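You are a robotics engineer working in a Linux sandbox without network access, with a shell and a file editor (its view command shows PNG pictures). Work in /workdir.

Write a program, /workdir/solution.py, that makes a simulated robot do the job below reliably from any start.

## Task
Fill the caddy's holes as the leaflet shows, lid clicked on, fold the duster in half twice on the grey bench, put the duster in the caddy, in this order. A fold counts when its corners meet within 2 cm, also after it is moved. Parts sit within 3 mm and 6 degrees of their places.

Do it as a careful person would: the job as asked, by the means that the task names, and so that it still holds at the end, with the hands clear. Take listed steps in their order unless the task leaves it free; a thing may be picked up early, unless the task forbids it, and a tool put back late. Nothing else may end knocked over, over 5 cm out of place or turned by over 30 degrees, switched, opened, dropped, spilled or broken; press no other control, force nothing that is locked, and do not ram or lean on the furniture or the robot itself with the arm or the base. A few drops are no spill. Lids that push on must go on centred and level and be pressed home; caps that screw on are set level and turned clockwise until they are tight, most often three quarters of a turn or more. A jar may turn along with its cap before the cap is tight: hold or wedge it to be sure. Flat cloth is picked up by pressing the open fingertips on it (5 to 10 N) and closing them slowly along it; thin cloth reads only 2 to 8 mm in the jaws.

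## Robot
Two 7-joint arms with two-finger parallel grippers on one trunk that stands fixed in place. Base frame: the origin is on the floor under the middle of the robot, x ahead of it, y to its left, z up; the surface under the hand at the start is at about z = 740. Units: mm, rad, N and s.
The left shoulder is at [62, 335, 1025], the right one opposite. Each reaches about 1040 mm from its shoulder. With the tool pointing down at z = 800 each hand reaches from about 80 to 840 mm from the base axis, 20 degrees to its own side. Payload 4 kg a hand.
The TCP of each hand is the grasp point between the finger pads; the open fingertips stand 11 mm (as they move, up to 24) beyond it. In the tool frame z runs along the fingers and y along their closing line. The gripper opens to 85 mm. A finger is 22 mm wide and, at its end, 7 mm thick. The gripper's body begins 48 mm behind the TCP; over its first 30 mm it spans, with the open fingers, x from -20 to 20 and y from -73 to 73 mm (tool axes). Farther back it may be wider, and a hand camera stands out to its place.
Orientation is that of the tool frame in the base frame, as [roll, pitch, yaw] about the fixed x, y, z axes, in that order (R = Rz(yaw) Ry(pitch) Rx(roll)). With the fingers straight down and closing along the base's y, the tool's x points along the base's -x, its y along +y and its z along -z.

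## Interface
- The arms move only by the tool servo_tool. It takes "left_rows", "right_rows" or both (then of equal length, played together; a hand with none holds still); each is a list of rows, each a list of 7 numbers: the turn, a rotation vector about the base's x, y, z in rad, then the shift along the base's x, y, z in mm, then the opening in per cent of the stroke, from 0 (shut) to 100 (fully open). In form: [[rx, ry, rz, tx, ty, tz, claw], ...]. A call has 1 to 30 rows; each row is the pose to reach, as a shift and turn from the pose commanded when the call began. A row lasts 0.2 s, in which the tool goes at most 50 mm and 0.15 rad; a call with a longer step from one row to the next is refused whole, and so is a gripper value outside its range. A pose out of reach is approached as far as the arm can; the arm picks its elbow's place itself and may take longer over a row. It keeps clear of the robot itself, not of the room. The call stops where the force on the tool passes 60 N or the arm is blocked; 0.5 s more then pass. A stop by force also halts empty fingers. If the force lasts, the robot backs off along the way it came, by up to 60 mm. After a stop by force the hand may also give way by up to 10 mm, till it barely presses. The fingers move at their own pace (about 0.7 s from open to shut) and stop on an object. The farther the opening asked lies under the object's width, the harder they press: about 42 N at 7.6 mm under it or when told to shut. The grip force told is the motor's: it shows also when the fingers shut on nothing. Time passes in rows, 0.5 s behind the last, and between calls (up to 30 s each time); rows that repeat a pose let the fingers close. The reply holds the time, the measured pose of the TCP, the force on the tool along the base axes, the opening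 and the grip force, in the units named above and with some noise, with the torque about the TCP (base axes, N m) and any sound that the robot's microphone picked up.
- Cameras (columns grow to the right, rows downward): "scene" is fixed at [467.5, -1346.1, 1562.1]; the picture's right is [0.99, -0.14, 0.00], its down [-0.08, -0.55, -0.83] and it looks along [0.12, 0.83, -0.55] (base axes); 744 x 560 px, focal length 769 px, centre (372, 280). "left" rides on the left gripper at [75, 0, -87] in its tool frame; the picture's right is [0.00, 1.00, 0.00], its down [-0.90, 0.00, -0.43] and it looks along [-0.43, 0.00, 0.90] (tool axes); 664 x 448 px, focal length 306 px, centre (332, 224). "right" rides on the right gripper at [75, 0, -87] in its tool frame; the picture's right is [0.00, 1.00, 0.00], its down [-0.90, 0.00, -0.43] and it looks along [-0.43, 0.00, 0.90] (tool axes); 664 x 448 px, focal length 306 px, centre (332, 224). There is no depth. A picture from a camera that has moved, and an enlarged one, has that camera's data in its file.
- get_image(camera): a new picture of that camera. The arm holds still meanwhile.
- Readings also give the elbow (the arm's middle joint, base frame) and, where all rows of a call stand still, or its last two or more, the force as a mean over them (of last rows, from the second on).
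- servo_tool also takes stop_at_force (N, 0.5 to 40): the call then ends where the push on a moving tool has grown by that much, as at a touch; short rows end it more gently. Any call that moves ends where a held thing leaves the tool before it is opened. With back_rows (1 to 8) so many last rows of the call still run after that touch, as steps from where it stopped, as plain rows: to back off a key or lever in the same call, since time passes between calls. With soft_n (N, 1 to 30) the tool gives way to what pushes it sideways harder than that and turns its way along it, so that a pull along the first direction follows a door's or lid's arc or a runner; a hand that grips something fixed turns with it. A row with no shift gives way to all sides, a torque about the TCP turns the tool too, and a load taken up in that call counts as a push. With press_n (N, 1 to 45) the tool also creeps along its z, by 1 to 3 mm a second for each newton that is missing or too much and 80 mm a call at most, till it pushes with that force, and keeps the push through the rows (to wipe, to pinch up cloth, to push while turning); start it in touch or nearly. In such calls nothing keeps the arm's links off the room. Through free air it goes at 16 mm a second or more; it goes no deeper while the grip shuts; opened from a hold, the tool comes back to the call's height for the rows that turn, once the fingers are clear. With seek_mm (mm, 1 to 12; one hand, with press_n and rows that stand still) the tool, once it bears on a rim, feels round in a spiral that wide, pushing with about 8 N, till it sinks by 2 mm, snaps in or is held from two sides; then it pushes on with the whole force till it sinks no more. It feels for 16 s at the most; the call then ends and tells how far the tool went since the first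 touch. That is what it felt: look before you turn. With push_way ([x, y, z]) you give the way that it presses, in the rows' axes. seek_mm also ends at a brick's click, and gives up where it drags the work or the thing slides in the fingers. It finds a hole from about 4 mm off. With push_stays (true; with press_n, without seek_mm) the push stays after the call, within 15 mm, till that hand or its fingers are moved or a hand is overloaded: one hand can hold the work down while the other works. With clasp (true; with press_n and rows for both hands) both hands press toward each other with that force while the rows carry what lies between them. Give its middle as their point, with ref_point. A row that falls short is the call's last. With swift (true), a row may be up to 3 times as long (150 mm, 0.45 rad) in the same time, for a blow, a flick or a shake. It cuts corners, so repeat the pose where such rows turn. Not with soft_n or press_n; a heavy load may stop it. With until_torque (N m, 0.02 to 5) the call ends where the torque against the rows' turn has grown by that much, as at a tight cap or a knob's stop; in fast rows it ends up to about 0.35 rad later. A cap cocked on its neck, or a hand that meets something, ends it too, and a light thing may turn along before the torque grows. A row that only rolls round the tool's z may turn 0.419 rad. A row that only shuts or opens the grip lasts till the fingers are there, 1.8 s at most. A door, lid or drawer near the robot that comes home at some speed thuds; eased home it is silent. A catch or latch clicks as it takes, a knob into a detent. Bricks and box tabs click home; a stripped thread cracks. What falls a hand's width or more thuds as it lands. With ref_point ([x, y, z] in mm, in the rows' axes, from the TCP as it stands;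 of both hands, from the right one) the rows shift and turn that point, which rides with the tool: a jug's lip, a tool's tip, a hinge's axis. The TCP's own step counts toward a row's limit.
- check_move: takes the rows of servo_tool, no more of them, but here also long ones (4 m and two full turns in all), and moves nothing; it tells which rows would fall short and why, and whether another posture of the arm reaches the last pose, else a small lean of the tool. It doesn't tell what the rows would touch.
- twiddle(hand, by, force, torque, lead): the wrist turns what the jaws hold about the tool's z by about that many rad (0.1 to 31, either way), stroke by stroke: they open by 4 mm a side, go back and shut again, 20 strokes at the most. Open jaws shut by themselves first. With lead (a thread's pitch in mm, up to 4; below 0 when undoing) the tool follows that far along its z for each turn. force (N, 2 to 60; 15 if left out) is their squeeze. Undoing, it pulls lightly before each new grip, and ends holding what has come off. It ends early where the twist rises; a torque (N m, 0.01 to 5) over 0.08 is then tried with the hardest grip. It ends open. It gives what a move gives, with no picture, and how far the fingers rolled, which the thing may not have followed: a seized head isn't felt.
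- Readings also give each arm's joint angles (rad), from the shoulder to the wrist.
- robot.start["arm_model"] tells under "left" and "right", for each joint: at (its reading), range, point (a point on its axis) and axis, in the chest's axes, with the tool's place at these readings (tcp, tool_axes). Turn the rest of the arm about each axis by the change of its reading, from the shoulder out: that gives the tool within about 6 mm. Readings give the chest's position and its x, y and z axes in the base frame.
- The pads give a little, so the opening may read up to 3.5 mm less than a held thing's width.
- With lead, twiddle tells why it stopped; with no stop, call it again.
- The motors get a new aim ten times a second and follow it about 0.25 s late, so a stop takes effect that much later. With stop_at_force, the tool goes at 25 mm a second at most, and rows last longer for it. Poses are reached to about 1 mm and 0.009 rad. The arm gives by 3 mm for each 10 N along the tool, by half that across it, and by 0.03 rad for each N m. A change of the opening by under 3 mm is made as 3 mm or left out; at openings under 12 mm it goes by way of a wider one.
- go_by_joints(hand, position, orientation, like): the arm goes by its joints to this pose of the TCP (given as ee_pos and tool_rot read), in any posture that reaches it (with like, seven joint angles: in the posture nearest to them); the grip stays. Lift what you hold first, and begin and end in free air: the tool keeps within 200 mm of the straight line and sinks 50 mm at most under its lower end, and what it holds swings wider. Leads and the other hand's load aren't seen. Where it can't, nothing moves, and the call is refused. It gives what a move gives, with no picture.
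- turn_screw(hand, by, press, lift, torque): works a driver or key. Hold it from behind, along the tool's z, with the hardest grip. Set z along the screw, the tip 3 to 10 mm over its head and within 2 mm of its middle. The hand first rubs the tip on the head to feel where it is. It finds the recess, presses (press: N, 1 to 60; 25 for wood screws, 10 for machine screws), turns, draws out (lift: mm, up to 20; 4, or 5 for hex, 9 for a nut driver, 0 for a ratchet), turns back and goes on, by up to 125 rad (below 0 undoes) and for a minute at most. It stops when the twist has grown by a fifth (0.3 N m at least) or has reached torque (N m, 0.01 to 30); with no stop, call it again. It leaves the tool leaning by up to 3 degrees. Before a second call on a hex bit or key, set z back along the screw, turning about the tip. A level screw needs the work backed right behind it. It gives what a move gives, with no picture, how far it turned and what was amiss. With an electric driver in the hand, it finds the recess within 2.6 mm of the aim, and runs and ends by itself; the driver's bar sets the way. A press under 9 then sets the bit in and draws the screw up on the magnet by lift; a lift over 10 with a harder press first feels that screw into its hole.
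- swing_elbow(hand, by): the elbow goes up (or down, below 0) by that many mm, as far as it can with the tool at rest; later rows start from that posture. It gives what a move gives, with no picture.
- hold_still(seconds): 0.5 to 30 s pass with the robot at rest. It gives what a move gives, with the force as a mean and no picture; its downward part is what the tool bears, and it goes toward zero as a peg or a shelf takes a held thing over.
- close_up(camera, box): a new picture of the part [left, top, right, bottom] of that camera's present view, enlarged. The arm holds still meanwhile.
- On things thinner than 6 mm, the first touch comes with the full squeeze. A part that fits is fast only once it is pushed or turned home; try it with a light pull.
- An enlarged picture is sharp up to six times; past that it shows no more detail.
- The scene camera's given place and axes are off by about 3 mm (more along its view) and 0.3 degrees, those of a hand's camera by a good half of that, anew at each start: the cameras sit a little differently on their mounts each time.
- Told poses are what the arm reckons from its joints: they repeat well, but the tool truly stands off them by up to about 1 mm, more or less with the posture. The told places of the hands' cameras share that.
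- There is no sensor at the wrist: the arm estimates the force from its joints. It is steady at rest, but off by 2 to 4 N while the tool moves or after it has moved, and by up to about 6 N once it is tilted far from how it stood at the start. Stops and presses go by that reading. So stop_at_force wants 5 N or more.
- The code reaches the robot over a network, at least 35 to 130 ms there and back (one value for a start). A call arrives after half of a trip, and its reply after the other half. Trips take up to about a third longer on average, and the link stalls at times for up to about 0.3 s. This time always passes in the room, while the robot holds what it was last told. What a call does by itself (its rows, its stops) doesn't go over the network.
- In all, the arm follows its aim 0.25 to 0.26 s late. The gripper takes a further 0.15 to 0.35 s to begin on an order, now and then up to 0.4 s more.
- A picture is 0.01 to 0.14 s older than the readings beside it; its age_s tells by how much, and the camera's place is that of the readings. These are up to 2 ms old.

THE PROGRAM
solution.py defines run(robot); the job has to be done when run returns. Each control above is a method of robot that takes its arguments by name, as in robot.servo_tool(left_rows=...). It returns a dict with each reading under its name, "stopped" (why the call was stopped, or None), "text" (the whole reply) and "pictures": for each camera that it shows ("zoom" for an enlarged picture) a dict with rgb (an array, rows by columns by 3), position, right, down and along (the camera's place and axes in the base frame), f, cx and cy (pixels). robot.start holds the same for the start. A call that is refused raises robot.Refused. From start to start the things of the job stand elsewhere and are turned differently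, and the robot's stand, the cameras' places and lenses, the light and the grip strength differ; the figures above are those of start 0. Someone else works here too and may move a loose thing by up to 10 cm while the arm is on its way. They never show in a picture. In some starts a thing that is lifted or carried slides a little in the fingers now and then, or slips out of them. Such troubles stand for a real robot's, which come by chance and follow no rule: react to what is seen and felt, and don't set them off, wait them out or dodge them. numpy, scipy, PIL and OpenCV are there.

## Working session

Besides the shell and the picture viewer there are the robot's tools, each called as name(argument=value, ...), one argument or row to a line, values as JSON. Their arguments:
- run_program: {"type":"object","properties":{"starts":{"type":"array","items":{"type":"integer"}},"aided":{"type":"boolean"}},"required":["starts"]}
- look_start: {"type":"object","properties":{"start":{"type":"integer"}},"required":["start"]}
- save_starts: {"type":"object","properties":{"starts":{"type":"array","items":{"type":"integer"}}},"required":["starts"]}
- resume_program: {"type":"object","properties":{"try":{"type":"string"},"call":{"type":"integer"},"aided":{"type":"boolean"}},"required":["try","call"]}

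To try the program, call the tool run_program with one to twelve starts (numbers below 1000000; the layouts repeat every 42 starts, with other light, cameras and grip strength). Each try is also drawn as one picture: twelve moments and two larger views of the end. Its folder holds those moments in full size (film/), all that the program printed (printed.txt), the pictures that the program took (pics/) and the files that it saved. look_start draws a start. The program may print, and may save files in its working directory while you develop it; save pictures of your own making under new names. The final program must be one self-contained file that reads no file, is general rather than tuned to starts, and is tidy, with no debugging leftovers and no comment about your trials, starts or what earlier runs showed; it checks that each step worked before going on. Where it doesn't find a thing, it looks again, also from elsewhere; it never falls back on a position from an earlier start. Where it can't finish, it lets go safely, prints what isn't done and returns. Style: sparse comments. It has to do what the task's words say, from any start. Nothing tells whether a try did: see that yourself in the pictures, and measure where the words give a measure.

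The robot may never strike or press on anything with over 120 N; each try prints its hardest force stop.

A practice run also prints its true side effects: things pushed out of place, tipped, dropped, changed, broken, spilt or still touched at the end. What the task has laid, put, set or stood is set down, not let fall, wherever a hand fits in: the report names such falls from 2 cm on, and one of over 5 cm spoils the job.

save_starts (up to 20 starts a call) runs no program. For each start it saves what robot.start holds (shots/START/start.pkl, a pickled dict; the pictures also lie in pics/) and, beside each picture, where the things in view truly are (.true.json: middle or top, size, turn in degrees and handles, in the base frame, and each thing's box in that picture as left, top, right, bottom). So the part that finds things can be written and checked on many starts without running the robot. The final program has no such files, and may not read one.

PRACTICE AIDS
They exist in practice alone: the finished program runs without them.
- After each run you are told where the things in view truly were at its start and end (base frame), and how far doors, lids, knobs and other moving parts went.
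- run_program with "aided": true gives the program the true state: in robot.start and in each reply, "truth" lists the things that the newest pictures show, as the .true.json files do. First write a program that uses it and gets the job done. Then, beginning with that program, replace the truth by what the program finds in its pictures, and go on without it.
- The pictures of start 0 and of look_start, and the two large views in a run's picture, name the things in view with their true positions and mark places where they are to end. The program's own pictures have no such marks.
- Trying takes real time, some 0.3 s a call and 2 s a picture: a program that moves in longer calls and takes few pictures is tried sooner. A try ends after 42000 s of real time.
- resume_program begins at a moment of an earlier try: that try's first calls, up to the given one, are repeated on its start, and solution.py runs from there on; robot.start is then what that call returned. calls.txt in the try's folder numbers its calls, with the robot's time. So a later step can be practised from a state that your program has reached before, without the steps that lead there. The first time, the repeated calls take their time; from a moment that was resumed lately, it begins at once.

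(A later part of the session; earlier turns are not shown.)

```bash
cd /workdir && cat tmp/t2.py; python3 tmp/t2.py 082; python3 tmp/t2.py 079; grep -B12 -A3 "REFUSED" runs/082_start45/notes.txt | cut -c1-260 | head -40
```

```text
import sys,re,glob,json,numpy as np
np.set_printoptions(precision=0,suppress=True)
def K(l): return np.array(json.loads(re.search(r'\[\[.*?\]\]',l).group(0)),float)
def S(a): return str(np.round(a).astype(int).tolist()).replace(' ','')
for d in sorted(sum((glob.glob('/workdir/runs/%s*'%a) for a in sys.argv[1:]),[])):
    out=[]; order=None; st=0
    for l in open(d+'/notes.txt'):
        if '] X fold' in l: yaw=float(re.findall(r'[-\d.]+',l.split('[')[2])[2]); f=np.array([np.cos(yaw),np.sin(yaw)]); side=np.sign(f[1]); a=np.array([f[1],-f[0]])*side; st=1
        if '] high' in l: k=K(l); top=np.argsort(-k[:,2])[:2]
        if '] LOOK 1' in l and st==1:
            k=K(l); top1=sorted(top,key=lambda i:k[i,0]); bot=sorted(set(range(4))-set(top),key=lambda i:k[i,0]); st=2
            out.append('\n F1(over,far) '+S([[(k[t]-k[b])[:2]@f,(k[t]-k[b])[:2]@a] for t,b in zip(top1,bot)]))
            order=[bot[1],top1[1],top1[0],bot[0]]
        if '] LOOK 2' in l and st==2: k=K(l)[order]; out.append('F2(over,out) '+S((k[1:]-k[0])[:,:2]*[1,side])); st=3
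        if '] drawn' in l and st==3: k=K(l)[order]; out.append('\n  drawn '+S((k[1:]-k[0])[:,:2]*[1,side]))
        if '] X stow' in l: v=[float(x) for x in re.findall(r'[-\d.]+',l.split('[')[2])]; dv=np.array(v[:2]); face=v[2]*(1 if 'left' in l else -1); st=4
        if '] hang' in l and st==4: k=K(l)[order]; out.append('hang(x,out,z) '+S((k[1:]-k[0])*[1,side,1]))
        if '] LOOK 2' in l and st==4:
            k=K(l)[order]; o=np.array([-dv[1],dv[0]])*side*np.sign(face); out.append('tray face%+d side%+d '%(np.sign(face),side)+S(np.c_[-(k[1:]-k[0])[:,:2]@dv,(k[1:]-k[0])[:,:2]@o])); st=0
    print(d[14:],' '.join(out))
082_start11 
 F1(over,far) [[-2,-4],[-3,3]] F2(over,out) [[2,0],[7,2],[-5,5]] 
  drawn [[-2,1],[-6,3],[-1,-9]] hang(x,out,z) [[0,1,5],[1,3,11],[1,-7,6]] tray face+1 side+1 [[-3,-1],[-6,-2],[0,9]]
082_start17 
 F1(over,far) [[-1,-2],[-1,9]] F2(over,out) [[6,0],[4,2],[-2,4]] 
  drawn [[-6,6],[-7,3],[-4,-7]] hang(x,out,z) [[0,6,5],[0,3,10],[1,-5,10]] tray face+1 side+1 [[-4,-4],[-4,-1],[-2,11]]
082_start25 
082_start26 
082_start27 
 F1(over,far) [[2,-3],[3,1]] F2(over,out) [[2,2],[0,6],[-10,7]] 
  drawn [[-3,0],[-4,-5],[2,-13]] hang(x,out,z) [[0,0,5],[1,-5,9],[1,-13,5]] tray face+1 side-1 [[1,-2],[0,2],[6,9]]
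082_start31 
082_start43 
 F1(over,far) [[-1,-1],[7,6]] F2(over,out) [[1,3],[3,2],[-3,4]] 
  drawn [[-3,-1],[-4,1],[-2,-5]] hang(x,out,z) [[1,-1,4],[2,0,7],[2,-4,7]] tray face+1 side+1 [[3,-7],[1,-13],[6,-16]]
082_start45 
 F1(over,far) [[-5,-2],[-2,-3]] F2(over,out) [[0,-2],[-1,6],[-6,7]] 
  drawn [[1,0],[-4,-5],[-2,-10]] hang(x,out,z) [[0,-1,3],[1,-6,7],[1,-12,8]] tray face-1 side-1 [[-5,-3],[-18,4],[-27,7]]
082_start60 
 F1(over,far) [[-6,-3],[1,2]] F2(over,out) [[3,2],[8,-5],[1,-1]] 
  drawn [[-6,0],[-4,9],[-2,1]] hang(x,out,z) [[0,0,21],[1,8,23],[1,-1,23]] tray face-1 side-1 [[-18,0],[-20,-8],[-24,0]]
082_start8 
 F1(over,far) [[-5,-4],[-5,0]] F2(over,out) [[1,-5],[7,3],[-2,5]] 
  drawn [[3,4],[-7,4],[-4,-6]] hang(x,out,z) [[0,4,0],[0,2,11],[1,-7,10]] tray face+1 side+1 [[4,-3],[-7,-3],[1,8]]
079_start43 
079_start44 
 F1(over,far) [[1,2],[5,0]] F2(over,out) [[1,5],[9,6],[-1,3]] 
  drawn [[9,303],[244,298],[229,-12]] 
  drawn [[0,306],[234,306],[227,-4]] 
  drawn [[0,305],[237,309],[234,-2]] 
  drawn [[-2,307],[235,312],[235,0]]
079_start45 
079_start47 
 F1(over,far) [[-7,-8],[6,-5]] F2(over,out) [[-4,5],[-5,15],[-17,18]]
079_start50 
 F1(over,far) [[14,6],[6,0]] F2(over,out) [[-1,4],[-3,19],[2,-8]]
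079_start51 
079_start53 
 F1(over,far) [[-1,4],[4,-8]] F2(over,out) [[-1,1],[5,0],[-2,3]] 
  drawn [[-6,-1],[-10,4],[-7,-4]] hang(x,out,z) [[0,2,6],[1,7,11],[1,0,10]] tray face+1 side+1 [[2,-1],[1,-4],[6,5]]
079_start57 
079_start58 
 F1(over,far) [[2,4],[-1,-1]] F2(over,out) [[0,-1],[-2,0],[-8,6]] 
  drawn [[1,0],[1,-1],[1,-11]] hang(x,out,z) [[1,-1,3],[1,-2,4],[2,-13,7]] tray face-1 side-1 [[-2,1],[-8,3],[-14,14]]
079_start61 
079_start62 
 F1(over,far) [[-4,-1],[0,-7]]
079_start66 
 F1(over,far) [[-38,13],[-44,14]]
[254 t474] far [ 261.  -117.9] [562.8 -62.2] 306.85
[257 t478] HELD [543.5 -46.5 750.8] [273.3 -96.5 751.8] [[560, -61, 745], [554, -48, 765], [264, -95, 746], [263, -128, 741]] sides [304, 24, 294, 33] open 0.50 top 768.00 w 1.70 1.70
[265 t493] LOOK 1 area 0.50 [[561, -61, 742], [558, -60, 743], [260, -124, 755], [263, -128, 741]] sides [305, 3, 305, 14] open 0.51 top 758.00 w 85.30 85.30
[265 t493] box [318.2 157.5] 0.96
[265 t493] CHECKPOINT f1_7
[273 t500] INSPECT 1 [551.5 -54.7] [393.8 -19.8   0.2] [318.2 157.5] 14.87
[277 t508] INSPECT 1 [ 263.6 -115.5] [393.8 -19.8   0.2] [318.2 157.5] 14.87
[277 t508] NEAT 1 [318.2 157.5] 0.96 True gap 14.87
[284 t543]   >> left hand out of reach, approached as far as the arm can: row 7 (row 7: joint 6, 7 at its end (1 is at the shoulder); short by 3.0 mm and 0.14 rad) | stops so far: 1 | stopped in row 8 (left hand): the arm was blocked (hand on the other arm); t
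[285 t544]   >> left hand out of reach, approached as far as the arm can: row 1 (row 1: joint 6, 7 at its end (1 is at the shoulder); short by 2.0 mm and 0.07 rad) | stops so far: 1
[286 t544]   >> left hand out of reach, approached as far as the arm can: row 2 (row 2: joint 6, 7 at its end (1 is at the shoulder); short by 3.0 mm and 0.105 rad) | stops so far: 1
[287 t545]   >> left hand out of reach, approached as far as the arm can: row 1 (row 1: joint 6, 7 at its end (1 is at the shoulder); short by 0.0 mm and 0.0 rad) | stops so far: 1
[288 t545] REFUSED servo_tool row 1 steps farther than a row can; nothing moved
[298 t580] TROUBLE the robot refused servo_tool
[312 t593] LOOK 1 area 0.50 [[611, -60, 741], [608, -58, 742], [307, -124, 753], [310, -126, 741]] sides [308, 3, 308, 12] open 0.51 top 757.00 w 85.30 85.30
[312 t593] box [318.9 157.1] 0.97
```

```bash
cd /workdir && awk '$1>=278 && $1<=330' runs/082_start45/trace.txt | grep -v -E "close_up|get_image" | sed 's/ C\[\[.*\]\]//' | cut -c1-470; grep -E "X stow|corner|scooped|HELD" runs/082_start{45,60,43,8,11}/notes.txt | grep -A3 "X stow" | cut -c1-250
```

```text
278 t515.4 (1127s) servo_tool {'left_rows': 30, 'right_rows': 30} l [428.8 234.3 959.5] hd0 lean[-0.  0.] w2.9 F[ 0.9 -0.1  0.1] J[ 0.7  0.3  0.5  1.9 -0.2  1.  -0.1] r [ 427.  -228.7  958.4] hd3 lean[1. 0.] w4.3 F[1.6 0.9 0.8] J[-0.   0.3 -0.3  1.8  0.1  1.  -0.3]  
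279 t516.1 (1128s) servo_tool {'left_rows': 1, 'right_rows': 1} l [429.1 229.5 959.4] hd0 lean[-0.  0.] w2.9 F[ 1.9 -0.2  0.1] J[ 0.7  0.3  0.5  1.9 -0.2  1.  -0.1] r [ 429.5 -229.7  960.4] hd-0 lean[0. 0.] w4.3 F[2.  0.5 0.3] J[-0.   0.3 -0.3  1.8  0.1  1.  -0.4]  
280 t523.8 (1132s) go_by_joints {'hand': 'left', 'position': [430.0, 230.0, 960.0], 'like': [-0.7253782665761284, 0.6243462231889545, -1.5645020616768788, 1.9713028810124777, -2.333368441175164, -1.1783355100957837, 0.43709540733019026], 'orientation': [2.991592653589793, 0.0, 1.570796326794897]} l [430.2 229.6 959.8] hd90 lean[ 9. -0.] w2.9 F[ 0.9 -0.8  0.3] J[-0.7  0.6 -1.5  1.9 -2.3 -1.2  0.5]  
281 t531.8 (1138s) go_by_joints {'hand': 'right', 'position': [430.0, -230.0, 960.0], 'like': [-0.7253782665761284, 0.6243462231889545, -1.5645020616768788, 1.9713028810124777, -2.333368441175164, -1.1783355100957837, 0.43709540733019026], 'orientation': [-2.9915926535897928, 0.0, -1.5707963267948968]} r [ 429.6 -229.8  960. ] hd-90 lean[ 9. -0.] w4.3 F[ 1.2 -0.4  0.1] J[-0.7  0.6 -1.5  1.9 -2.3 -1.2  0.5]  
282 t533.8 (1139s) servo_tool {'left_rows': 7, 'right_rows': 7} l [262.   64.3 874.6] hd90 lean[-9.  0.] w2.9 F[ 1.1 -0.6  0.6] J[ 0.   0.8 -1.3  2.  -2.5 -1.  -0. ] r [262.6 -64.3 873.8] hd-90 lean[-8. -0.] w4.3 F[0.6 2.3 1.7] J[ 0.   0.8 -1.2  2.  -2.5 -1.  -0. ]  
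283 t540.3 (1143s) servo_tool {'left_rows': 30, 'right_rows': 30} l [277.6  41.3 841.6] hd-83 lean[-2.  0.] w2.9 F[21.3  4.3  0.6] J[ 0.1  1.3 -1.7  2.  -1.9 -1.5  2.5] r [272.5 -82.4 841.6] hd-81 lean[2. 2.] w4.3 F[-19.7  -4.3   1.1] J[ 0.   0.7 -1.2  2.2 -2.2 -0.8 -0.1]  
284 t542.8 (1146s) servo_tool {'left_rows': 28, 'right_rows': 28} l [318.4  14.7 833.5] hd-120 lean[ 0. -4.] w2.9 F[-0.2 -0.3 -1. ] J[ 0.2  1.7 -2.1  2.  -1.6 -2.   3.1] r [266.5 -81.7 839.3] hd-75 lean[9. 4.] w4.3 F[ 2.  -1.5  0.9] J[ 0.1  0.6 -1.1  2.3 -2.  -0.7 -0.3]  left hand out of reach, approached as far as the arm can: row 7 (row 7: joint 6, 7 at its end (1 is at the shoulder); short by 3.0 mm and 0.14 rad) | stops so far: 1 | stopped in row 8 (left hand): 
285 t543.5 (1146s) servo_tool {'left_rows': 23, 'right_rows': 23} l [318.7  14.8 833.5] hd-120 lean[ 0. -4.] w2.9 F[ 1.1  0.8 -0.3] J[ 0.2  1.7 -2.1  2.  -1.6 -2.   3.1] r [266.8 -81.8 838.1] hd-75 lean[8. 4.] w4.3 F[ 0.2 -0.6  1. ] J[ 0.1  0.6 -1.1  2.3 -2.  -0.7 -0.2]  left hand out of reach, approached as far as the arm can: row 1 (row 1: joint 6, 7 at its end (1 is at the shoulder); short by 2.0 mm and 0.07 rad) | stops so far: 1
286 t544.5 (1147s) servo_tool {'left_rows': 29, 'right_rows': 29} l [318.5  14.8 832.3] hd-120 lean[ 0. -4.] w2.9 F[ 2.4  0.3 -1.8] J[ 0.2  1.7 -2.1  2.  -1.6 -2.   3.1] r [267.9 -82.7 835.5] hd-75 lean[8. 4.] w4.3 F[-1.7  0.5  3.8] J[ 0.1  0.6 -1.1  2.3 -2.  -0.7 -0.3]  left hand out of reach, approached as far as the arm can: row 2 (row 2: joint 6, 7 at its end (1 is at the shoulder); short by 3.0 mm and 0.105 rad) | stops so far: 1
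287 t545.2 (1148s) servo_tool {'left_rows': 3, 'right_rows': 3, 'press_n': 5, 'push_way': [0, 0, -1]} l [318.5  14.7 832.6] hd-120 lean[ 0. -4.] w2.9 F[ 2.5  0.3 -2. ] J[ 0.2  1.7 -2.1  2.  -1.6 -2.   3.1] r [268.  -82.8 835.6] hd-75 lean[8. 4.] w4.3 F[-1.6  0.2  3.8] J[ 0.1  0.6 -1.1  2.3 -2.  -0.7 -0.3]  left hand out of reach, approached as far as the arm can: row 1 (row 1: joint 6, 7 at its end (1 is at the shoulder); short by 0.0 mm and 0.0 rad) | stops so far:
289 t551.8 (1153s) servo_tool {'left_rows': 30, 'right_rows': 30} l [438.5  55.  814.2] hd64 lean[ 8. -1.] w2.9 F[-0.8 -0.1 -0.4] J[-0.1  1.4 -1.6  1.8 -1.6 -1.6  0.2] r [432.9 -62.9 811.6] hd-88 lean[8. 1.] w4.3 F[1.4 0.1 0.1] J[ 0.1  0.8 -1.   1.9 -2.1 -0.9 -0. ]  stops so far: 1
290 t553.7 (1154s) servo_tool {'left_rows': 6, 'right_rows': 6} l [455.   60.7 811. ] hd90 lean[ 8. -0.] w2.9 F[-0.3 -2.  -0.5] J[-0.1  1.4 -1.6  1.8 -1.6 -1.6 -0.2] r [455.6 -59.9 809. ] hd-90 lean[9. 1.] w4.3 F[1.5 1.  1.2] J[ 0.1  0.9 -0.9  1.8 -2.1 -0.9  0. ]  stops so far: 1
291 t554.9 (1155s) servo_tool {'left_rows': 3, 'right_rows': 3} l [455.7  60.3 777.9] hd90 lean[ 9. -1.] w2.9 F[ 0.7 -0.6  0.9] J[-0.1  1.4 -1.6  1.9 -1.6 -1.5 -0.2] r [455.9 -60.2 777.2] hd-90 lean[8. 1.] w4.3 F[ 1.1 -0.2  0.9] J[ 0.1  0.9 -0.9  1.9 -2.  -0.9 -0. ]  stops so far: 1
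292 t556.2 (1158s) servo_tool {'left_rows': 4, 'right_rows': 4} l [455.8  59.8 768.9] hd90 lean[ 8. -1.] w2.9 F[-0.2 -1.8  2. ] J[-0.1  1.4 -1.5  1.9 -1.5 -1.5 -0.2] r [455.5 -60.6 769.7] hd-90 lean[9. 0.] w4.3 F[ 1.5 -0.7  2. ] J[ 0.1  0.9 -0.9  1.9 -2.  -0.8 -0.1]  stops so far: 1
293 t557.4 (1161s) servo_tool {'left_rows': 3, 'right_rows': 3, 'press_n': 5, 'push_way': [0, 0, -1]} l [455.8  59.7 766.8] hd90 lean[ 8. -1.] w2.9 F[-0.4 -0.4  1.3] J[-0.1  1.4 -1.5  1.9 -1.5 -1.5 -0.2] r [455.3 -60.7 767.6] hd-90 lean[9. 0.] w4.3 F[ 1.  -1.2  1.6] J[ 0.1  0.9 -0.9  1.9 -2.  -0.8 -0.1]  stops so far: 1
294 t559.9 (1169s) servo_tool {'left_rows': 9, 'right_rows': 9, 'press_n': 5, 'push_way': [0, 0, -1]} l [506.6  59.7 766.1] hd90 lean[ 8. -1.] w3.2 F[-1.4  0.3  5. ] J[-0.1  1.4 -1.5  1.7 -1.6 -1.5 -0. ] r [507.  -59.5 765.9] hd-90 lean[9. 1.] w4.3 F[-0.4  0.1  6.1] J[ 0.1  1.  -0.9  1.7 -2.  -0.9  0.1]  stops so far: 1
295 t560.8 (1171s) servo_tool {'left_rows': 2, 'right_rows': 2} l [506.7  60.8 803.6] hd90 lean[ 9. -1.] w2.9 F[-0.4  0.1 -0.5] J[-0.1  1.4 -1.6  1.7 -1.6 -1.5 -0. ] r [506.7 -60.4 803.5] hd-90 lean[9. 1.] w4.3 F[ 0.4 -0.5  0.5] J[ 0.   0.9 -0.9  1.7 -2.1 -0.9  0.2]  stops so far: 1
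296 t563.1 (1173s) servo_tool {'left_rows': 8, 'right_rows': 8} l [429.4 230.1 959.9] hd90 lean[9. 0.] w2.9 F[-0.1 -0.9  0.6] J[-0.5  1.1 -2.   1.9 -2.  -1.7  0.1] r [ 429.9 -230.2  960.5] hd-90 lean[ 9. -0.] w4.3 F[1.6 0.8 0.5] J[-0.7  0.5 -1.4  1.9 -2.4 -1.1  0.6]  stops so far: 1
297 t571.8 (1178s) go_by_joints {'hand': 'left', 'position': [430.0, 230.0, 960.0], 'like': [0.2639637236257046, 0.272038326126809, 0.0, 1.8362466058409357, 0.0, 1.0333077216220485, -0.2639637236257046], 'orientation': [3.141592653589793, 0.0, 0.0]} l [430.1 229.8 960.3] hd-0 lean[ 0. -0.] w2.9 F[ 0.7 -0.5  0.7] J[ 0.2  0.3 -0.   1.8  0.   1.  -0.3]  stops so far: 1
298 t580.4 (1183s) go_by_joints {'hand': 'right', 'position': [430.0, -230.0, 960.0], 'like': [0.2639637236257046, 0.272038326126809, -0.0, 1.8362466058409357, -0.0, 1.0333077216220485, -0.2639637236257046], 'orientation': [3.141592653589793, 0.0, 0.0]} r [ 430.2 -230.1  960. ] hd-0 lean[0. 0.] w4.3 F[0.5 1.3 0. ] J[ 0.2  0.3 -0.   1.8  0.   1.  -0.3]  stops so far: 1
299 t583.1 (1185s) servo_tool {'left_rows': 10, 'right_rows': 10} l [445.4 250.2 789.7] hd-0 lean[-0. -0.] w2.9 F[0.  0.9 0.9] J[ 0.2  0.6 -0.   2.   0.   0.5 -0.2] r [ 445.8 -209.1  797.5] hd-0 lean[-0. -0.] w2.9 F[-3.   0.4 19.9] J[ 0.3  0.6 -0.   2.   0.   0.6 -0.3]  stops so far: 1
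300 t586.7 (1188s) servo_tool {'left_rows': 5, 'right_rows': 5} l [446.1 249.5 789.5] hd-0 lean[-0. -0.] w49.9 F[0.8 0.9 0.6] J[ 0.2  0.6 -0.   2.   0.   0.5 -0.2] r [ 446.  -209.2  797.7] hd-0 lean[-0.  0.] w49.6 F[1.5 1.4 1.2] J[ 0.3  0.6 -0.   2.   0.   0.6 -0.3]  stops so far: 1
301 t587.8 (1189s) servo_tool {'left_rows': 3, 'right_rows': 3} l [445.7 250.4 870. ] hd-0 lean[-0. -0.] w49.9 F[0.4 1.4 0.3] J[ 0.2  0.4 -0.   1.9  0.   0.8 -0.2] r [ 445.5 -210.1  862. ] hd-0 lean[ 0. -0.] w49.9 F[0.2 1.9 1.1] J[ 0.3  0.5 -0.   1.9  0.   0.8 -0.3]  stops so far: 1
302 t589.8 (1190s) servo_tool {'left_rows': 7, 'right_rows': 7} l [ 326.1   93.1 1029.6] hd-15 lean[  1. -18.] w85.3 F[-0.7 -1.   1. ] J[ 0.3  0.  -0.2  1.9 -0.3  1.  -0.1] r [ 325.7  -94.6 1029.4] hd16 lean[ 1. 18.] w85.3 F[0.4 1.2 0.4] J[ 0.3  0.  -0.2  1.9 -0.3  1.  -0.1]  stops so far: 1
305 t591.9 (1192s) servo_tool {'left_rows': 3, 'right_rows': 3} l [ 394.7   71.4 1088. ] hd-14 lean[  2. -17.] w85.3 F[ 0.6 -0.5 -0.4] J[ 0.3  0.1 -0.2  1.6 -0.2  1.2 -0.2] r [ 399.9 -134.4 1032.6] hd10 lean[ 0. 20.] w85.3 F[0.3 0.9 1.7] J[ 0.2  0.1 -0.1  1.8 -0.3  1.1  0. ]  stops so far: 1
308 t593.3 (1194s) servo_tool {'left_rows': 3, 'right_rows': 3} l [ 442.7   85.3 1089.5] hd-12 lean[  1. -17.] w85.3 F[-1.1 -0.3 -0.2] J[ 0.2  0.2 -0.2  1.5 -0.2  1.3 -0.2] r [ 445.  -129.1 1091.9] hd9 lean[ 1. 18.] w85.3 F[ 0.5 -0.6 -1.3] J[ 0.2  0.2 -0.1  1.5 -0.3  1.3 -0.1]  stops so far: 1
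317 t597.9 (1201s) servo_tool {'left_rows': 13} l [385.  509.6 950.6] hd0 lean[1. 0.] w85.3 F[ 1.1 -0.3  0. ] J[-0.4  0.3  0.2  1.9 -0.1  1.   0.6]  stops so far: 1
318 t600.1 (1203s) servo_tool {'right_rows': 8} r [612.7 -56.4 903.9] hd-19 lean[-14.   4.] w85.3 F[ 2.3  1.9 -0.1] J[ 0.4  1.   0.   0.6 -0.2  1.7 -0.7]  stops so far: 1
321 t606.8 (1208s) servo_tool {'right_rows': 30} r [ 337.7 -108.6  904.4] hd155 lean[11.  0.] w85.3 F[1.6 0.7 0.6] J[ 0.2  0.3 -0.7  2.1  0.5  0.7  1.5]  stops so far: 1
322 t608.6 (1209s) servo_tool {'right_rows': 6} r [ 300.5 -115.   904.5] hd178 lean[14. -0.] w85.3 F[ 1.2 -1.8 -0.8] J[ 0.3  0.2 -0.8  2.2  0.6  0.7  1.6]  stops so far: 1
325 t615.3 (1214s) servo_tool {'left_rows': 30, 'right_rows': 30} l [430.2 229.8 959.8] hd0 lean[-0.  0.] w4.1 F[-0.2 -0.2  1.3] J[ 0.2  0.3 -0.   1.8  0.   1.  -0.3] r [ 430.9 -230.   959.8] hd0 lean[0. 0.] w4.1 F[ 0.2  0.3 -0.4] J[ 0.2  0.3 -0.1  1.8  0.   1.  -0.3]  stops so far: 1
326 t623.7 (1219s) go_by_joints {'hand': 'left', 'position': [430.0, 230.0, 960.0], 'like': [-0.7253782665761284, 0.6243462231889545, -1.5645020616768788, 1.9713028810124777, -2.333368441175164, -1.1783355100957837, 0.43709540733019026], 'orientation': [2.991592653589793, 0.0, 1.570796326794897]} l [430.4 229.1 960.3] hd90 lean[9. 0.] w4.1 F[1.5 0.8 0.9] J[-0.7  0.6 -1.5  1.9 -2.3 -1.2  0.5]  stops so far: 1
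327 t631.3 (1224s) go_by_joints {'hand': 'right', 'position': [430.0, -230.0, 960.0], 'like': [-0.7253782665761284, 0.6243462231889545, -1.5645020616768788, 1.9713028810124777, -2.333368441175164, -1.1783355100957837, 0.43709540733019026], 'orientation': [-2.9915926535897928, 0.0, -1.5707963267948968]} r [ 429.3 -230.3  959.7] hd-90 lean[9. 0.] w4.1 F[1.9 0.7 0.2] J[-0.7  0.6 -1.5  1.9 -2.3 -1.1  0.5]  stops so far: 1
328 t633.4 (1225s) servo_tool {'left_rows': 7, 'right_rows': 7} l [262.2  64.6 874.1] hd90 lean[-8.  0.] w4.1 F[0.8 0.4 0.3] J[ 0.   0.8 -1.3  2.  -2.5 -1.  -0. ] r [263.  -63.8 874.4] hd-90 lean[-9. -0.] w4.1 F[1.3 0.4 1.9] J[ 0.   0.8 -1.3  2.  -2.5 -1.  -0. ]  stops so far: 1
329 t635.9 (1226s) servo_tool {'left_rows': 6, 'right_rows': 6} l [320.3  16.1 809.6] hd103 lean[9. 0.] w4.1 F[-0.1 -0.3  1. ] J[ 0.4  0.7 -0.9  2.  -2.1 -0.8 -0.6] r [347.9 -96.6 810.7] hd-77 lean[8. 3.] w4.1 F[ 2.  -0.4  1. ] J[ 0.   0.8 -1.   2.2 -1.9 -0.8 -0.1]  stops so far: 1
330 t637.0 (1228s) servo_tool {'left_rows': 3, 'right_rows': 3} l [320.8  15.6 778. ] hd103 lean[9. 1.] w4.1 F[0.9 0.4 0.4] J[ 0.4  0.8 -0.8  2.  -2.  -0.8 -0.7] r [347.9 -97.  776.7] hd-76 lean[8. 4.] w4.1 F[ 0.4 -0.2  0.6] J[ 0.1  0.8 -0.9  2.2 -1.8 -0.7 -0.2]  stops so far: 1
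runs/082_start45/notes.txt:[371 t725] X stow 1.38 right -0.30 [-0.95  0.31] 1.00
runs/082_start45/notes.txt:[374 t732] corner 216.56 [192.7  -2. ]
runs/082_start45/notes.txt:[377 t748] scooped [4.1]
runs/082_start45/notes.txt:[378 t748] HELD [384.9 509.5 939.5] [220.1  -2.  756.3] [[212, -7, 767], [211, -6, 770], [209, -1, 774], [210, 4, 776]] sides [14, 3, 6, 5] open 0.27 top 776.00 w 85.30 4.10
--
runs/082_start60/notes.txt:[322 t595] X stow 1.34 right -0.30 [ 0.9  -0.43] 0.98
runs/082_start60/notes.txt:[326 t606] corner 214.92 [190.2  -4.5]
runs/082_start60/notes.txt:[329 t617] scooped [3.1]
runs/082_start60/notes.txt:[330 t617] HELD [385.1 509.6 939.3] [217.5  -5.7 757. ] [[207, -2, 777], [216, -3, 759], [206, -1, 781], [205, -11, 780]] sides [9, 20, 24, 10] open 0.26 top 781.00 w 85.30 3.10
--
runs/082_start43/notes.txt:[471 t998] X stow 3.06 right -0.30 [0.25 0.97] -1.00
runs/082_start43/notes.txt:[474 t1008] corner 216.41 [192.6  -2.8]
runs/082_start43/notes.txt:[477 t1019] scooped [3.1]
runs/082_start43/notes.txt:[478 t1019] HELD [384.5 509.3 940.7] [219.5  -3.7 756.9] [[209, -6, 778], [211, -2, 770], [210, -3, 773], [209, -1, 776]] sides [5, 9, 3, 3] open 0.25 top 778.00 w 85.20 3.10
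--
runs/082_start8/notes.txt:[303 t576] X stow 0.75 right -0.00 [0.7  0.71] -1.00
runs/082_start8/notes.txt:[306 t583] corner 415.20 [390.5  -2.7]
runs/082_start8/notes.txt:[309 t595] scooped [2.7]
runs/082_start8/notes.txt:[310 t595] HELD [385.4 509.4 939.7] [417.9  -2.2 757.2] [[407, 3, 777], [408, -6, 777], [412, 1, 767], [412, 5, 767]] sides [11, 9, 12, 4] open 0.26 top 777.00 w 85.20 2.70
--
runs/082_start11/notes.txt:[421 t812] X stow 0.35 right -0.00 [0.28 0.96] -1.00
runs/082_start11/notes.txt:[424 t820] corner 413.00 [389.5  -1.5]
runs/082_start11/notes.txt:[427 t837] scooped [4.4]
runs/082_start11/notes.txt:[428 t837] HELD [386.2 510.3 939.6] [416.6  -1.9 756.7] [[405, 2, 776], [408, -8, 774], [410, 0, 766], [408, 0, 771]] sides [6, 10, 11, 5] open 0.26 top 776.00 w 84.80 4.40
```

```bash
cd /workdir && cat tmp/dr.py | head -30; timeout 500 python3 tmp/dr.py 2>&1 | tail -45 | cut -c1-170; grep -h "grip brush" runs/08*/notes.txt runs/079*/notes.txt | cut -c1-60 | awk '{printf "%s/%s ", $5,$6}'
```

```text
import sys; sys.path.insert(0,'/workdir/dev')
from env import *
import re
seen=set()
for f in sorted(glob.glob('/workdir/runs/*/notes.txt')):
    run=f.split('/')[-2]; s=int(run.split('start')[1].split('_')[0]); L=open(f).read().split('\n')
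    if not os.path.exists(f[:-9]+'trace.txt') or run[:3] in('013','014','015'): continue
    T={int(l.split()[0]):l for l in open(f[:-9]+'trace.txt') if l[0].isdigit()}
    name=None
    for l in L:
        m=re.match(r'\[(\d+) t(\d+)\] grip (\w+)',l)
        if m: name,n0,t0=m[3],int(m[1]),int(m[2])
        m=re.match(r'\[(\d+) t(\d+)\] TROUBLE (the load left|the \w+ is not in the jaws)',l)
        if m and name and 'duster' not in l:
            P=lambda n:np.array(re.search(r' [lr] \[(.*?)\]',T[n])[1].split(),float)
            try: a,b=P(n0),P(int(m[1]))
            except Exception: continue
            c=layout(s).caddy
            print(run,name,int(m[1]),'dt',int(m[2])-t0,'dist %.0f'%norm((b-a)[:2]),'z %.0f'%b[2],'uv',np.array(into(c,b)).round(),'from',np.array(into(c,a)).round())
012_start9 brush 149 dt 0 dist 0 z 772 uv [102. -30.] from [102. -30.]
012_start9 brush 160 dt 0 dist 0 z 774 uv [-105.  114.] from [-105.  114.]
012_start9 brush 172 dt 0 dist 0 z 772 uv [100. -33.] from [100. -33.]
018_start10 bar 75 dt 4 dist 248 z 834 uv [479. 146.] from [701. 257.]
018_start13 lid 35 dt 6 dist 581 z 867 uv [ -12. -195.] from [  -3. -775.]
018_start13 bar 173 dt 4 dist 175 z 832 uv [ -24. -490.] from [ -51. -663.]
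018_start13 bar 189 dt 4 dist 351 z 858 uv [  37. -215.] from [ -35. -558.]
018_start13 bar 204 dt 2 dist 136 z 860 uv [  51. -147.] from [  19. -279.]
018_start30 can 19 dt 4 dist 267 z 856 uv [ -65. -167.] from [-153. -420.]
018_start30 bar 113 dt 1 dist 1 z 790 uv [ -52. -557.] from [ -51. -556.]
018_start5 bar 73 dt 3 dist 200 z 838 uv [ 218. -346.] from [ 331. -510.]
018_start5 bar 88 dt 1 dist 1 z 790 uv [ 256. -398.] from [ 255. -398.]
019_start28 lid 35 dt 7 dist 533 z 868 uv [-22. -99.] from [ 479. -282.]
019_start28 lid 74 dt 3 dist 111 z 853 uv [ 52. -55.] from [161. -74.]
019_start6 lid 46 dt 5 dist 336 z 865 uv [-240. -349.] from [-447. -613.]
020_start21 lid 35 dt 3 dist 129 z 804 uv [-207. -511.] from [-263. -627.]
037_start23 lid 34 dt 0 dist 0 z 763 uv [ 121. -282.] from [ 121. -282.]
039_start7 can 20 dt 6 dist 260 z 837 uv [-180. -366.] from [  -1. -555.]
070_start0 stick 58 dt 6 dist 389 z 915 uv [365.  81.] from [ 664. -167.]
070_start1 can 18 dt 4 dist 93 z 915 uv [-223. -598.] from [-255. -686.]
070_start1 can 34 dt 2 dist 1 z 811 uv [-240. -659.] from [-240. -660.]
070_start1 can 50 dt 2 dist 0 z 810 uv [-240. -659.] from [-241. -660.]
070_start24 can 18 dt 1 dist 0 z 804 uv [-62. 347.] from [-62. 347.]
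070_start7 bar 80 dt 4 dist 355 z 851 uv [ -37. -342.] from [ -90. -693.]
071_start0 can 19 dt 3 dist 121 z 814 uv [526. -84.] from [647. -88.]
071_start0 bar 91 dt 5 dist 418 z 850 uv [314. -97.] from [730. -69.]
071_start15 bar 102 dt 3 dist 169 z 840 uv [206.   6.] from [357.  82.]
071_start21 lid 34 dt 4 dist 136 z 805 uv [-205. -504.] from [-262. -628.]
071_start4 lid 32 dt 0 dist 0 z 763 uv [-610. -365.] from [-610. -365.]
071_start4 brush 102 dt 4 dist 171 z 915 uv [-160. -244.] from [-310. -325.]
071_start7 bar 79 dt 5 dist 420 z 857 uv [ -11. -281.] from [ -90. -694.]
076_start3 can 19 dt 3 dist 135 z 837 uv [-190.  124.] from [-303.  200.]
076_start3 stick 75 dt 3 dist 202 z 843 uv [-152.   -7.] from [-311.  118.]
076_start3 brush 121 dt 6 dist 478 z 864 uv [ 53. -77.] from [-407.   53.]
076_start3 brush 175 dt 10 dist 106 z 814 uv [-274.   94.] from [-341.   12.]
076_start4 stick 60 dt 4 dist 385 z 856 uv [-112. -160.] from [-467. -308.]
076_start7 can 20 dt 7 dist 323 z 848 uv [-113. -252.] from [  -1. -555.]
079_start58 can 19 dt 3 dist 87 z 860 uv [132. -99.] from [ 218. -110.]
079_start58 stick 389 dt 2 dist 19 z 868 uv [   1. -116.] from [ -18. -118.]
079_start61 lid 38 dt 9 dist 733 z 865 uv [-14.  38.] from [386. 652.]
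079_start62 lid 50 dt 5 dist 384 z 863 uv [-107.  -92.] from [-238.  269.]
079_start66 lid 38 dt 3 dist 143 z 806 uv [-25. 436.] from [ -1. 577.]
079_start66 lid 53 dt 3 dist 95 z 803 uv [-33. 381.] from [-17. 474.]
079_start66 bar 113 dt 3 dist 224 z 820 uv [-149.  391.] from [-132.  615.]
082_start25 stick 72 dt 3 dist 143 z 851 uv [  59. -152.] from [ 163. -249.]
20.80/20.40 20.70/26.70 20.90/19.30 20.70/32.90 20.90/38.60 20.40/33.90 20.80/19.80 20.90/30.80 20.40/30.70 20.70/37.80 20.80/19.60 20.70/37.60 21.20/40.10 21.20/40.70 20.70/39.80 20.70/40.90 20.90/27.20 20.30/36.90 20.90/33.20 20.80/28.60 20.80/35.30 21.60/43.10 20.80/41.90 20.30/39.20 20.50/37.80 
```

```bash
cd /workdir && sed -n 1,300p src/b_vision.py
```

```text
class View:
    """A picture with its camera. Its tones are log red/green, blue/green and brightness against the bench."""

    def __init__(self, picture, cast=None):
        self.rgb = np.ascontiguousarray(picture["rgb"], np.uint8)
        self.origin = np.array(picture["position"], float)
        self.frame = np.array([picture["right"], picture["down"], picture["along"]], float).T
        self.f = float(picture["f"])
        self.centre = np.array([picture["cx"], picture["cy"]], float) - 0.5
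        self.size = np.array(self.rgb.shape[1::-1])
        self.open = np.ones(self.rgb.shape[:2], np.float32)
        self.log = np.log(self.rgb.astype(np.float32) + 8)
        self.tensors = {}
        self.balance(cast)

    def balance(self, cast, bench=None):
        red, green, blue = cv2.split(cv2.GaussianBlur(self.log, (0, 0), 0.8))
        tones = np.dstack([red - green, blue - green, green])
        low, high = bench or ((400, -600), (800, 500))
        pixels = np.dstack(np.meshgrid(np.arange(0, self.size[0], 6), np.arange(0, self.size[1], 6)))
        ground = self.on_level(pixels, BENCH_Z)[..., :2]
        some = tones[::6, ::6]
        grey = np.all(np.abs(some[..., :2] - (0 if cast is None else cast)) < (0.14 if cast is None else 0.06), -1)
        grey &= some[..., 2] > 4.2
        chosen = grey & np.all((ground > low) & (ground < high), -1)
        if chosen.sum() < 100:
            chosen = grey if grey.sum() >= 100 else np.ones_like(grey)
        usual = np.median(some[chosen], 0)
        self.cast = usual[:2] if cast is None else cast
        self.tones = tones - np.float32([*self.cast, usual[2]])

    def ride(self, pos, axes, width, offset):
        """Corrects the place of a hand's camera and blanks out its own fingers."""
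        self.origin = self.origin + axes @ offset
        half, tip = width / 2, fingertip(width)
        boxes = [((-12, 12), (half - 1, half + 10), (tip - 40, tip + 1)),
                 ((-12, 12), (half, half + 16), (tip - 45, tip - 6)),
                 ((-19, 19), (half + 2, half + 36), (tip - 62, tip - 37)),
                 ((-20, 20), (0, 75), (-70, -47))]
        for box, side in itertools.product(boxes, (1, -1)):
            self.blank(pos + (lattice(*box) * [1, side, 1]) @ axes.T)

    def blank(self, points):
        """Leaves out the part of the picture that a convex thing with these points covers."""
        pixels = np.clip(self.project(points), -5000, 5000).astype(np.int32)
        self.open = cv2.fillConvexPoly(self.open.copy(), cv2.convexHull(pixels), 0.0)

    def without(self, things, heap=()):
        """This view with these things left out, and the yellow that reaches these places on the bench."""
        view = copy.copy(self)
        if len(heap):
            labels = cv2.connectedComponents(cv2.dilate(self.yellow().astype(np.uint8), np.ones((3, 3))))[1]
            pixels = self.project(np.c_[heap, np.full(len(heap), BENCH_Z + 14)])
            columns, rows = pixels[np.all((pixels > 0) & (pixels < self.size - 1), 1)].astype(int).T
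            view.open = self.open * ~(np.isin(labels, labels[rows, columns]) & (labels > 0))
        for points in things:
            if np.all((points - self.origin) @ self.frame[:, 2] > 5):
                view.blank(points)
        return view

    def yellow(self):
        """Where the picture shows the duster."""
        red, blue, light = cv2.split(self.tones)
        sure = (blue < -0.6) & (red < 0.4) & (light > -0.9) & (self.open > 0)
        likely = (blue < -0.33 - 0.3 * np.maximum(red - 0.1, 0)) & (red < 0.42)
        count, labels = cv2.connectedComponents(likely.astype(np.uint8), connectivity=4)
        votes = np.bincount(labels[sure], minlength=count)
        return likely & (votes > max(30, 0.03 * votes.max()))[labels]

    def project(self, points):
        local = (np.asarray(points) - self.origin) @ self.frame
        return self.f * local[..., :2] / np.maximum(local[..., 2:], 1e-3) + self.centre

    def rays(self, pixels):
        flat = (np.asarray(pixels, float) - self.centre) / self.f
        return np.concatenate([flat, np.ones_like(flat[..., :1])], -1) @ self.frame.T

    def on_level(self, pixels, z):
        rays = self.rays(pixels)
        return self.origin + rays * (z - self.origin[2]) / np.minimum(rays[..., 2:], -1e-3)

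    def scale(self, point):
        """Pixels to a millimetre at this point."""
        return self.f / max((np.asarray(point) - self.origin) @ self.frame[:, 2], 30.0)

    def shows(self, points):
        return sample(self.open, self.project(points)) > 0.9

    def tensor(self, blur):
        step = max(0, round(2 * math.log2(max(blur, 0.1) / 0.8)))
        if step not in self.tensors:
            blur = 0.8 * 2 ** (step / 2)
            fine = max(0.7, blur / 2)
            smooth = cv2.GaussianBlur(self.log, (0, 0), fine)
            gx, gy = (cv2.Sobel(smooth, cv2.CV_32F, i, 1 - i, scale=0.125) for i in (1, 0))
            products = np.dstack([(a * b).mean(2) for a, b in ((gx, gx), (gx, gy), (gy, gy))])
            self.tensors[step] = cv2.GaussianBlur(products, (0, 0), blur) * 9 * math.hypot(fine, 0.8) * blur
        return self.tensors[step]


def sample(image, pixels):
    flat = np.clip(np.reshape(pixels, (-1, 2)), -9, 9999).astype(np.float32)
    padded = np.resize(flat, (-(-len(flat) // 500), 500, 2))
    values = cv2.remap(image, padded, None, cv2.INTER_LINEAR).reshape(-1, *image.shape[2:])
    return values[:len(flat)].reshape(np.shape(pixels)[:-1] + image.shape[2:])


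TONES = {
    "red": ((0.55, -0.35, -1.5), (1.0, 0.05, 0.0)),
    "white": ((-0.04, -0.07, 0.3), (0.05, 0.04, 1.5)),
    "pale": ((-0.03, -0.14, 0.0), (0.06, 0.03, 1.5)),
    "cream": ((-0.02, -0.25, 0.25), (0.1, -0.04, 1.5)),
    "blue": ((-1.2, 0.15, -1.5), (-0.1, 0.9, 0.1)),
    "bristle": ((0.05, -0.24, -1.4), (0.16, -0.07, 0.0)),
    "brass": ((0.1, -0.9, -1.2), (0.3, -0.4, 0.4)),
    "handle": ((0.19, -0.4, -1.5), (0.5, -0.1, -0.1)),
    "steel": ((-0.03, -0.13, -0.4), (0.06, 0.04, 1.5)),
    "tray": ((0.08, -0.33, -0.3), (0.19, -0.19, 0.7)),
    "block": ((0.14, -0.26, -0.7), (0.42, -0.03, 0.1)),
    "bench": ((-0.04, -0.03, -0.5), (0.02, 0.08, 0.25)),
}


def likeness(tones, low, high):
    outside = np.maximum(np.maximum(low - tones, tones - high), 0) / np.float32([0.04, 0.04, 0.15])
    return np.exp(-0.5 * (outside ** 2).sum(-1))


class Shape:
    """The edges and coloured spots of a thing, in a frame at the middle of its foot."""

    def __init__(self, profile=()):
        self.profile = np.array(profile, float)
        self.edges = np.zeros((0, 4, 3))
        self.spots = np.zeros((0, 4, 3))

    def edge(self, points, tangents, face, other_face):
        rows = np.stack(np.broadcast_arrays(points, tangents, face, other_face), 1)
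        self.edges = np.concatenate([self.edges, rows])
        return self

    def line(self, a, b, count, face=UP, other_face=UP):
        a, b = np.array(a, float), np.array(b, float)
        return self.edge(a + np.outer((np.arange(count) + 0.5) / count, b - a), unit(b - a), face, other_face)

    def frame(self, middle, half, z, count):
        corners = [at(np.add(middle, np.multiply(half, s)), z) for s in ((1, 1), (-1, 1), (-1, -1), (1, -1))]
        for k in range(4):
            self.line(corners[k - 1], corners[k], count)
        return self

    def ring(self, radius, z, count, end=0, middle=(0, 0)):
        """A circle on the side of a round thing, or at its upper (1) or lower (-1) end."""
        out = np.array([at(way(a), 0) for a in (np.arange(count) + 0.5) * 2 * math.pi / count])
        return self.edge(at(middle, z) + radius * out, np.cross(UP, out), out, end * UP if end else out)

    def spot(self, tone, points, facing=UP):
        rows = np.stack(np.broadcast_arrays(np.atleast_2d(points), unit(facing), *TONES[tone]), 1)
        self.spots = np.concatenate([self.spots, rows])
        return self

    def above(self, z):
        """This shape without its edges under a height."""
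        shape = copy.copy(self)
        shape.edges = self.edges[self.edges[:, 0, 2] > z]
        return shape

    def facing(self, view, origins, axes):
        """The camera's place in the thing's frame; a round thing is spun to face it."""
        eye = np.einsum("nij,ni->nj", axes, view.origin - origins)
        if not len(self.profile):
            return eye, axes
        spun = axes @ turn(np.outer(np.arctan2(eye[:, 1], eye[:, 0]), UP))
        return np.stack([np.hypot(eye[:, 0], eye[:, 1]), 0 * eye[:, 0], eye[:, 2]], 1), spun

    def covered(self, points, eye):
        """Whether the top of a round thing hides these points."""
        if not len(self.profile):
            return np.zeros(points.shape[:2], bool)
        radius, top = self.profile[-1]
        sight = eye[:, None] - points
        share = (top - points[..., 2]) / np.maximum(sight[..., 2], 1e-3)
        crossing = points[..., :2] + share[..., None] * sight[..., :2]
        return (points[..., 2] < top - 12) & ((crossing ** 2).sum(-1) < (radius - 0.3) ** 2)

    def outline(self, view, origins, axes, every=1):
        eye, axes = self.facing(view, origins, axes)
        points, tangents, face, other_face = self.edges[::every].transpose(1, 0, 2)
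        seen = np.maximum(eye @ face.T - (points * face).sum(1), eye @ other_face.T - (points * other_face).sum(1)) > 0
        points, tangents = (np.broadcast_to(a, (len(eye),) + a.shape) for a in (points, tangents))
        if len(self.profile) and self.profile[-1, 1] > 20:
            z = np.repeat(np.arange(4, self.profile[-1, 1] - 2, 6 * every), 2)
            radius = np.interp(z, self.profile[:, 1], self.profile[:, 0])
            angle = np.arccos(np.minimum(radius / np.maximum(eye[:, :1], 1e-3), 1)) * np.resize([1, -1], len(z))
            sides = np.stack(np.broadcast_arrays(radius * np.cos(angle), radius * np.sin(angle), z), -1)
            points = np.concatenate([points, sides], 1)
            tangents = np.concatenate([tangents, np.broadcast_to(UP, sides.shape)], 1)
            seen = np.concatenate([seen, eye[:, :1] > radius + 0.1 * np.abs(eye[:, 2:])], 1)
        back = axes.transpose(0, 2, 1)
        return origins[:, None] + points @ back, tangents @ back, seen & ~self.covered(points, eye)

    def edge_votes(self, view, origins, axes, blur, every=1):
        points, tangents, seen = self.outline(view, origins, axes, every)
        pixels = view.project(points)
        dx, dy = np.moveaxis(view.project(points + tangents) - pixels, -1, 0)
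        xx, xy, yy = np.moveaxis(sample(view.tensor(blur * view.scale(origins.mean(0))), pixels), -1, 0)
        crosswise = np.maximum(xx * dy * dy - 2 * xy * dx * dy + yy * dx * dx, 0) / (dx * dx + dy * dy + 1e-9)
        strength = np.maximum(np.sqrt(crosswise) - np.sqrt(np.maximum(xx + yy - crosswise, 0)), 0)
        weight = seen * sample(view.open, pixels)
        return (weight * strength / (strength + 0.15)).mean(1), weight.mean(1)

    def tone_votes(self, view, origins, axes):
        eye, axes = self.facing(view, origins, axes)
        points, facing, low, high = self.spots.transpose(1, 0, 2)
        seen = eye @ facing.T - (points * facing).sum(1) > 0.2 * np.linalg.norm(eye, axis=1, keepdims=True)
        points = np.broadcast_to(points, (len(eye),) + points.shape)
        pixels = view.project(origins[:, None] + points @ axes.transpose(0, 2, 1))
        weight = (seen & ~self.covered(points, eye)) * sample(view.open, pixels)
        return (weight * likeness(sample(view.tones, pixels), low, high)).mean(1), weight.mean(1)

    def tone_score(self, views, origins, axes):
        votes, weight = np.sum([self.tone_votes(view, origins, axes) for view in views], 0)
        return votes / np.maximum(weight, 0.25)

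    def edge_score(self, views, origins, axes, blur, every=1):
        votes, weight = np.sum([self.edge_votes(view, origins, axes, blur, every) for view in views], 0)
        return votes / np.maximum(weight, 0.2)

    def score(self, views, origins, axes, blur, every=1):
        return self.edge_score(views, origins, axes, blur, every) * (0.2 + 0.8 * self.tone_score(views, origins, axes))


def standing(z=BENCH_Z, rest=np.eye(3), pivot=(0, 0, 0)):
    """Makes rows of x, y and yaw into poses of a thing with its pivot at height z, a number or a function of rows."""
    def poses(rows):
        axes = turn(np.outer(rows[:, 2], UP)) @ rest
        heights = z(rows) if callable(z) else np.full(len(rows), z)
        return np.c_[rows[:, :2], heights] - axes @ np.asarray(pivot, float), axes
    return poses


def lattice(*ranges):
    return np.stack(np.meshgrid(*ranges, indexing="ij"), -1).reshape(-1, len(ranges)).astype(float)


def refine(shape, views, poses, row, units, coarse, fine=0.5):
    """Climbs to the best pose near row, in steps and with a blur that shrink from coarse to fine."""
    near = [0, -0.5, 0.5, -1, 1, -1.7, 1.7][:{1: 7, 2: 7, 3: 5}.get(np.count_nonzero(units), 3)]
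    moves = lattice(*[np.array(near) * u if u else [0] for u in units])
    row, step = np.array(row, float), float(coarse)
    for _ in range(60):
        judge = shape.score if step > 2.5 else shape.edge_score
        index = int(np.argmax(judge(views, *poses(row + 1.5 * step * moves), max(step, fine))))
        row = row + 1.5 * step * moves[index]
        if index == 0:
            step /= 2
            if step < fine / 10:
                break
    return row, float(shape.score(views, *poses(row[None]), fine)[0])


def search(shape, views, poses, rows, units, coarse, fine=0.5, tries=3):
    """The best pose among and between these rows, and its score."""
    def in_chunks(function, some):
        return np.concatenate([function(*poses(c)) for c in np.array_split(some, len(some) // 4000 + 1)])

    tones = in_chunks(lambda *pose: shape.tone_score(views, *pose), rows)
    rows = rows[tones >= 0.7 * tones.max() - 0.05] if tones.max() > 0.15 else rows[:1]
    if len(rows) > 1500:
        rows = rows[np.argsort(-in_chunks(lambda *pose: shape.score(views, *pose, coarse, 4), rows))[:1500]]
    scores = in_chunks(lambda *pose: shape.score(views, *pose, coarse), rows)
    found = []
    while len(rows) and len(found) < tries:
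        row = rows[np.argmax(scores)]
        found.append(refine(shape, views, poses, row, units, coarse, fine))
        apart = np.linalg.norm(rows[:, :2] - row[:2], axis=1) > 4 * coarse
        rows, scores = rows[apart], scores[apart]
    return max(found, key=lambda pair: pair[1])


PAD_BIAS = np.array([-0.1, 0.0, -0.2])
FRONT = (1, 0, 0)
BENCH_HALF = np.array([360.0, 620.0])
BLOCK_TOP, CADDY_FLOOR, TRAY_TOP = BENCH_Z + 22, BENCH_Z + 6, BENCH_Z + 34
TRAY_MIDDLE = np.array([0.0, 42.0])
HOLES = {"can": np.array([-74.0, -113.0]), "stick": np.array([-8.0, -113.0]),
         "bar": np.array([43.0, -113.0]), "brush": np.array([90.0, -113.0])}


def bar_shape():
    shape = Shape().spot("red", [(x, y, 62) for x in (-7, 7) for y in (-7, 7)])
    for k in range(4):
        out, side = at(way(k * math.pi / 2), 0), at(way((k + 1) * math.pi / 2), 0)
        shape.line(11.7 * out - 10 * side + 61.7 * UP, 11.7 * out + 10 * side + 61.7 * UP, 5, out, UP)
        shape.line(11.7 * out - 10 * side + 0.3 * UP, 11.7 * out + 10 * side + 0.3 * UP, 4, out, -UP)
        shape.line(11.7 * (out + side), 11.7 * (out + side) + 62 * UP, 7, out, side)
        shape.spot("red", [12 * out + z * UP for z in (8, 30, 52)], out)
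    return shape
```

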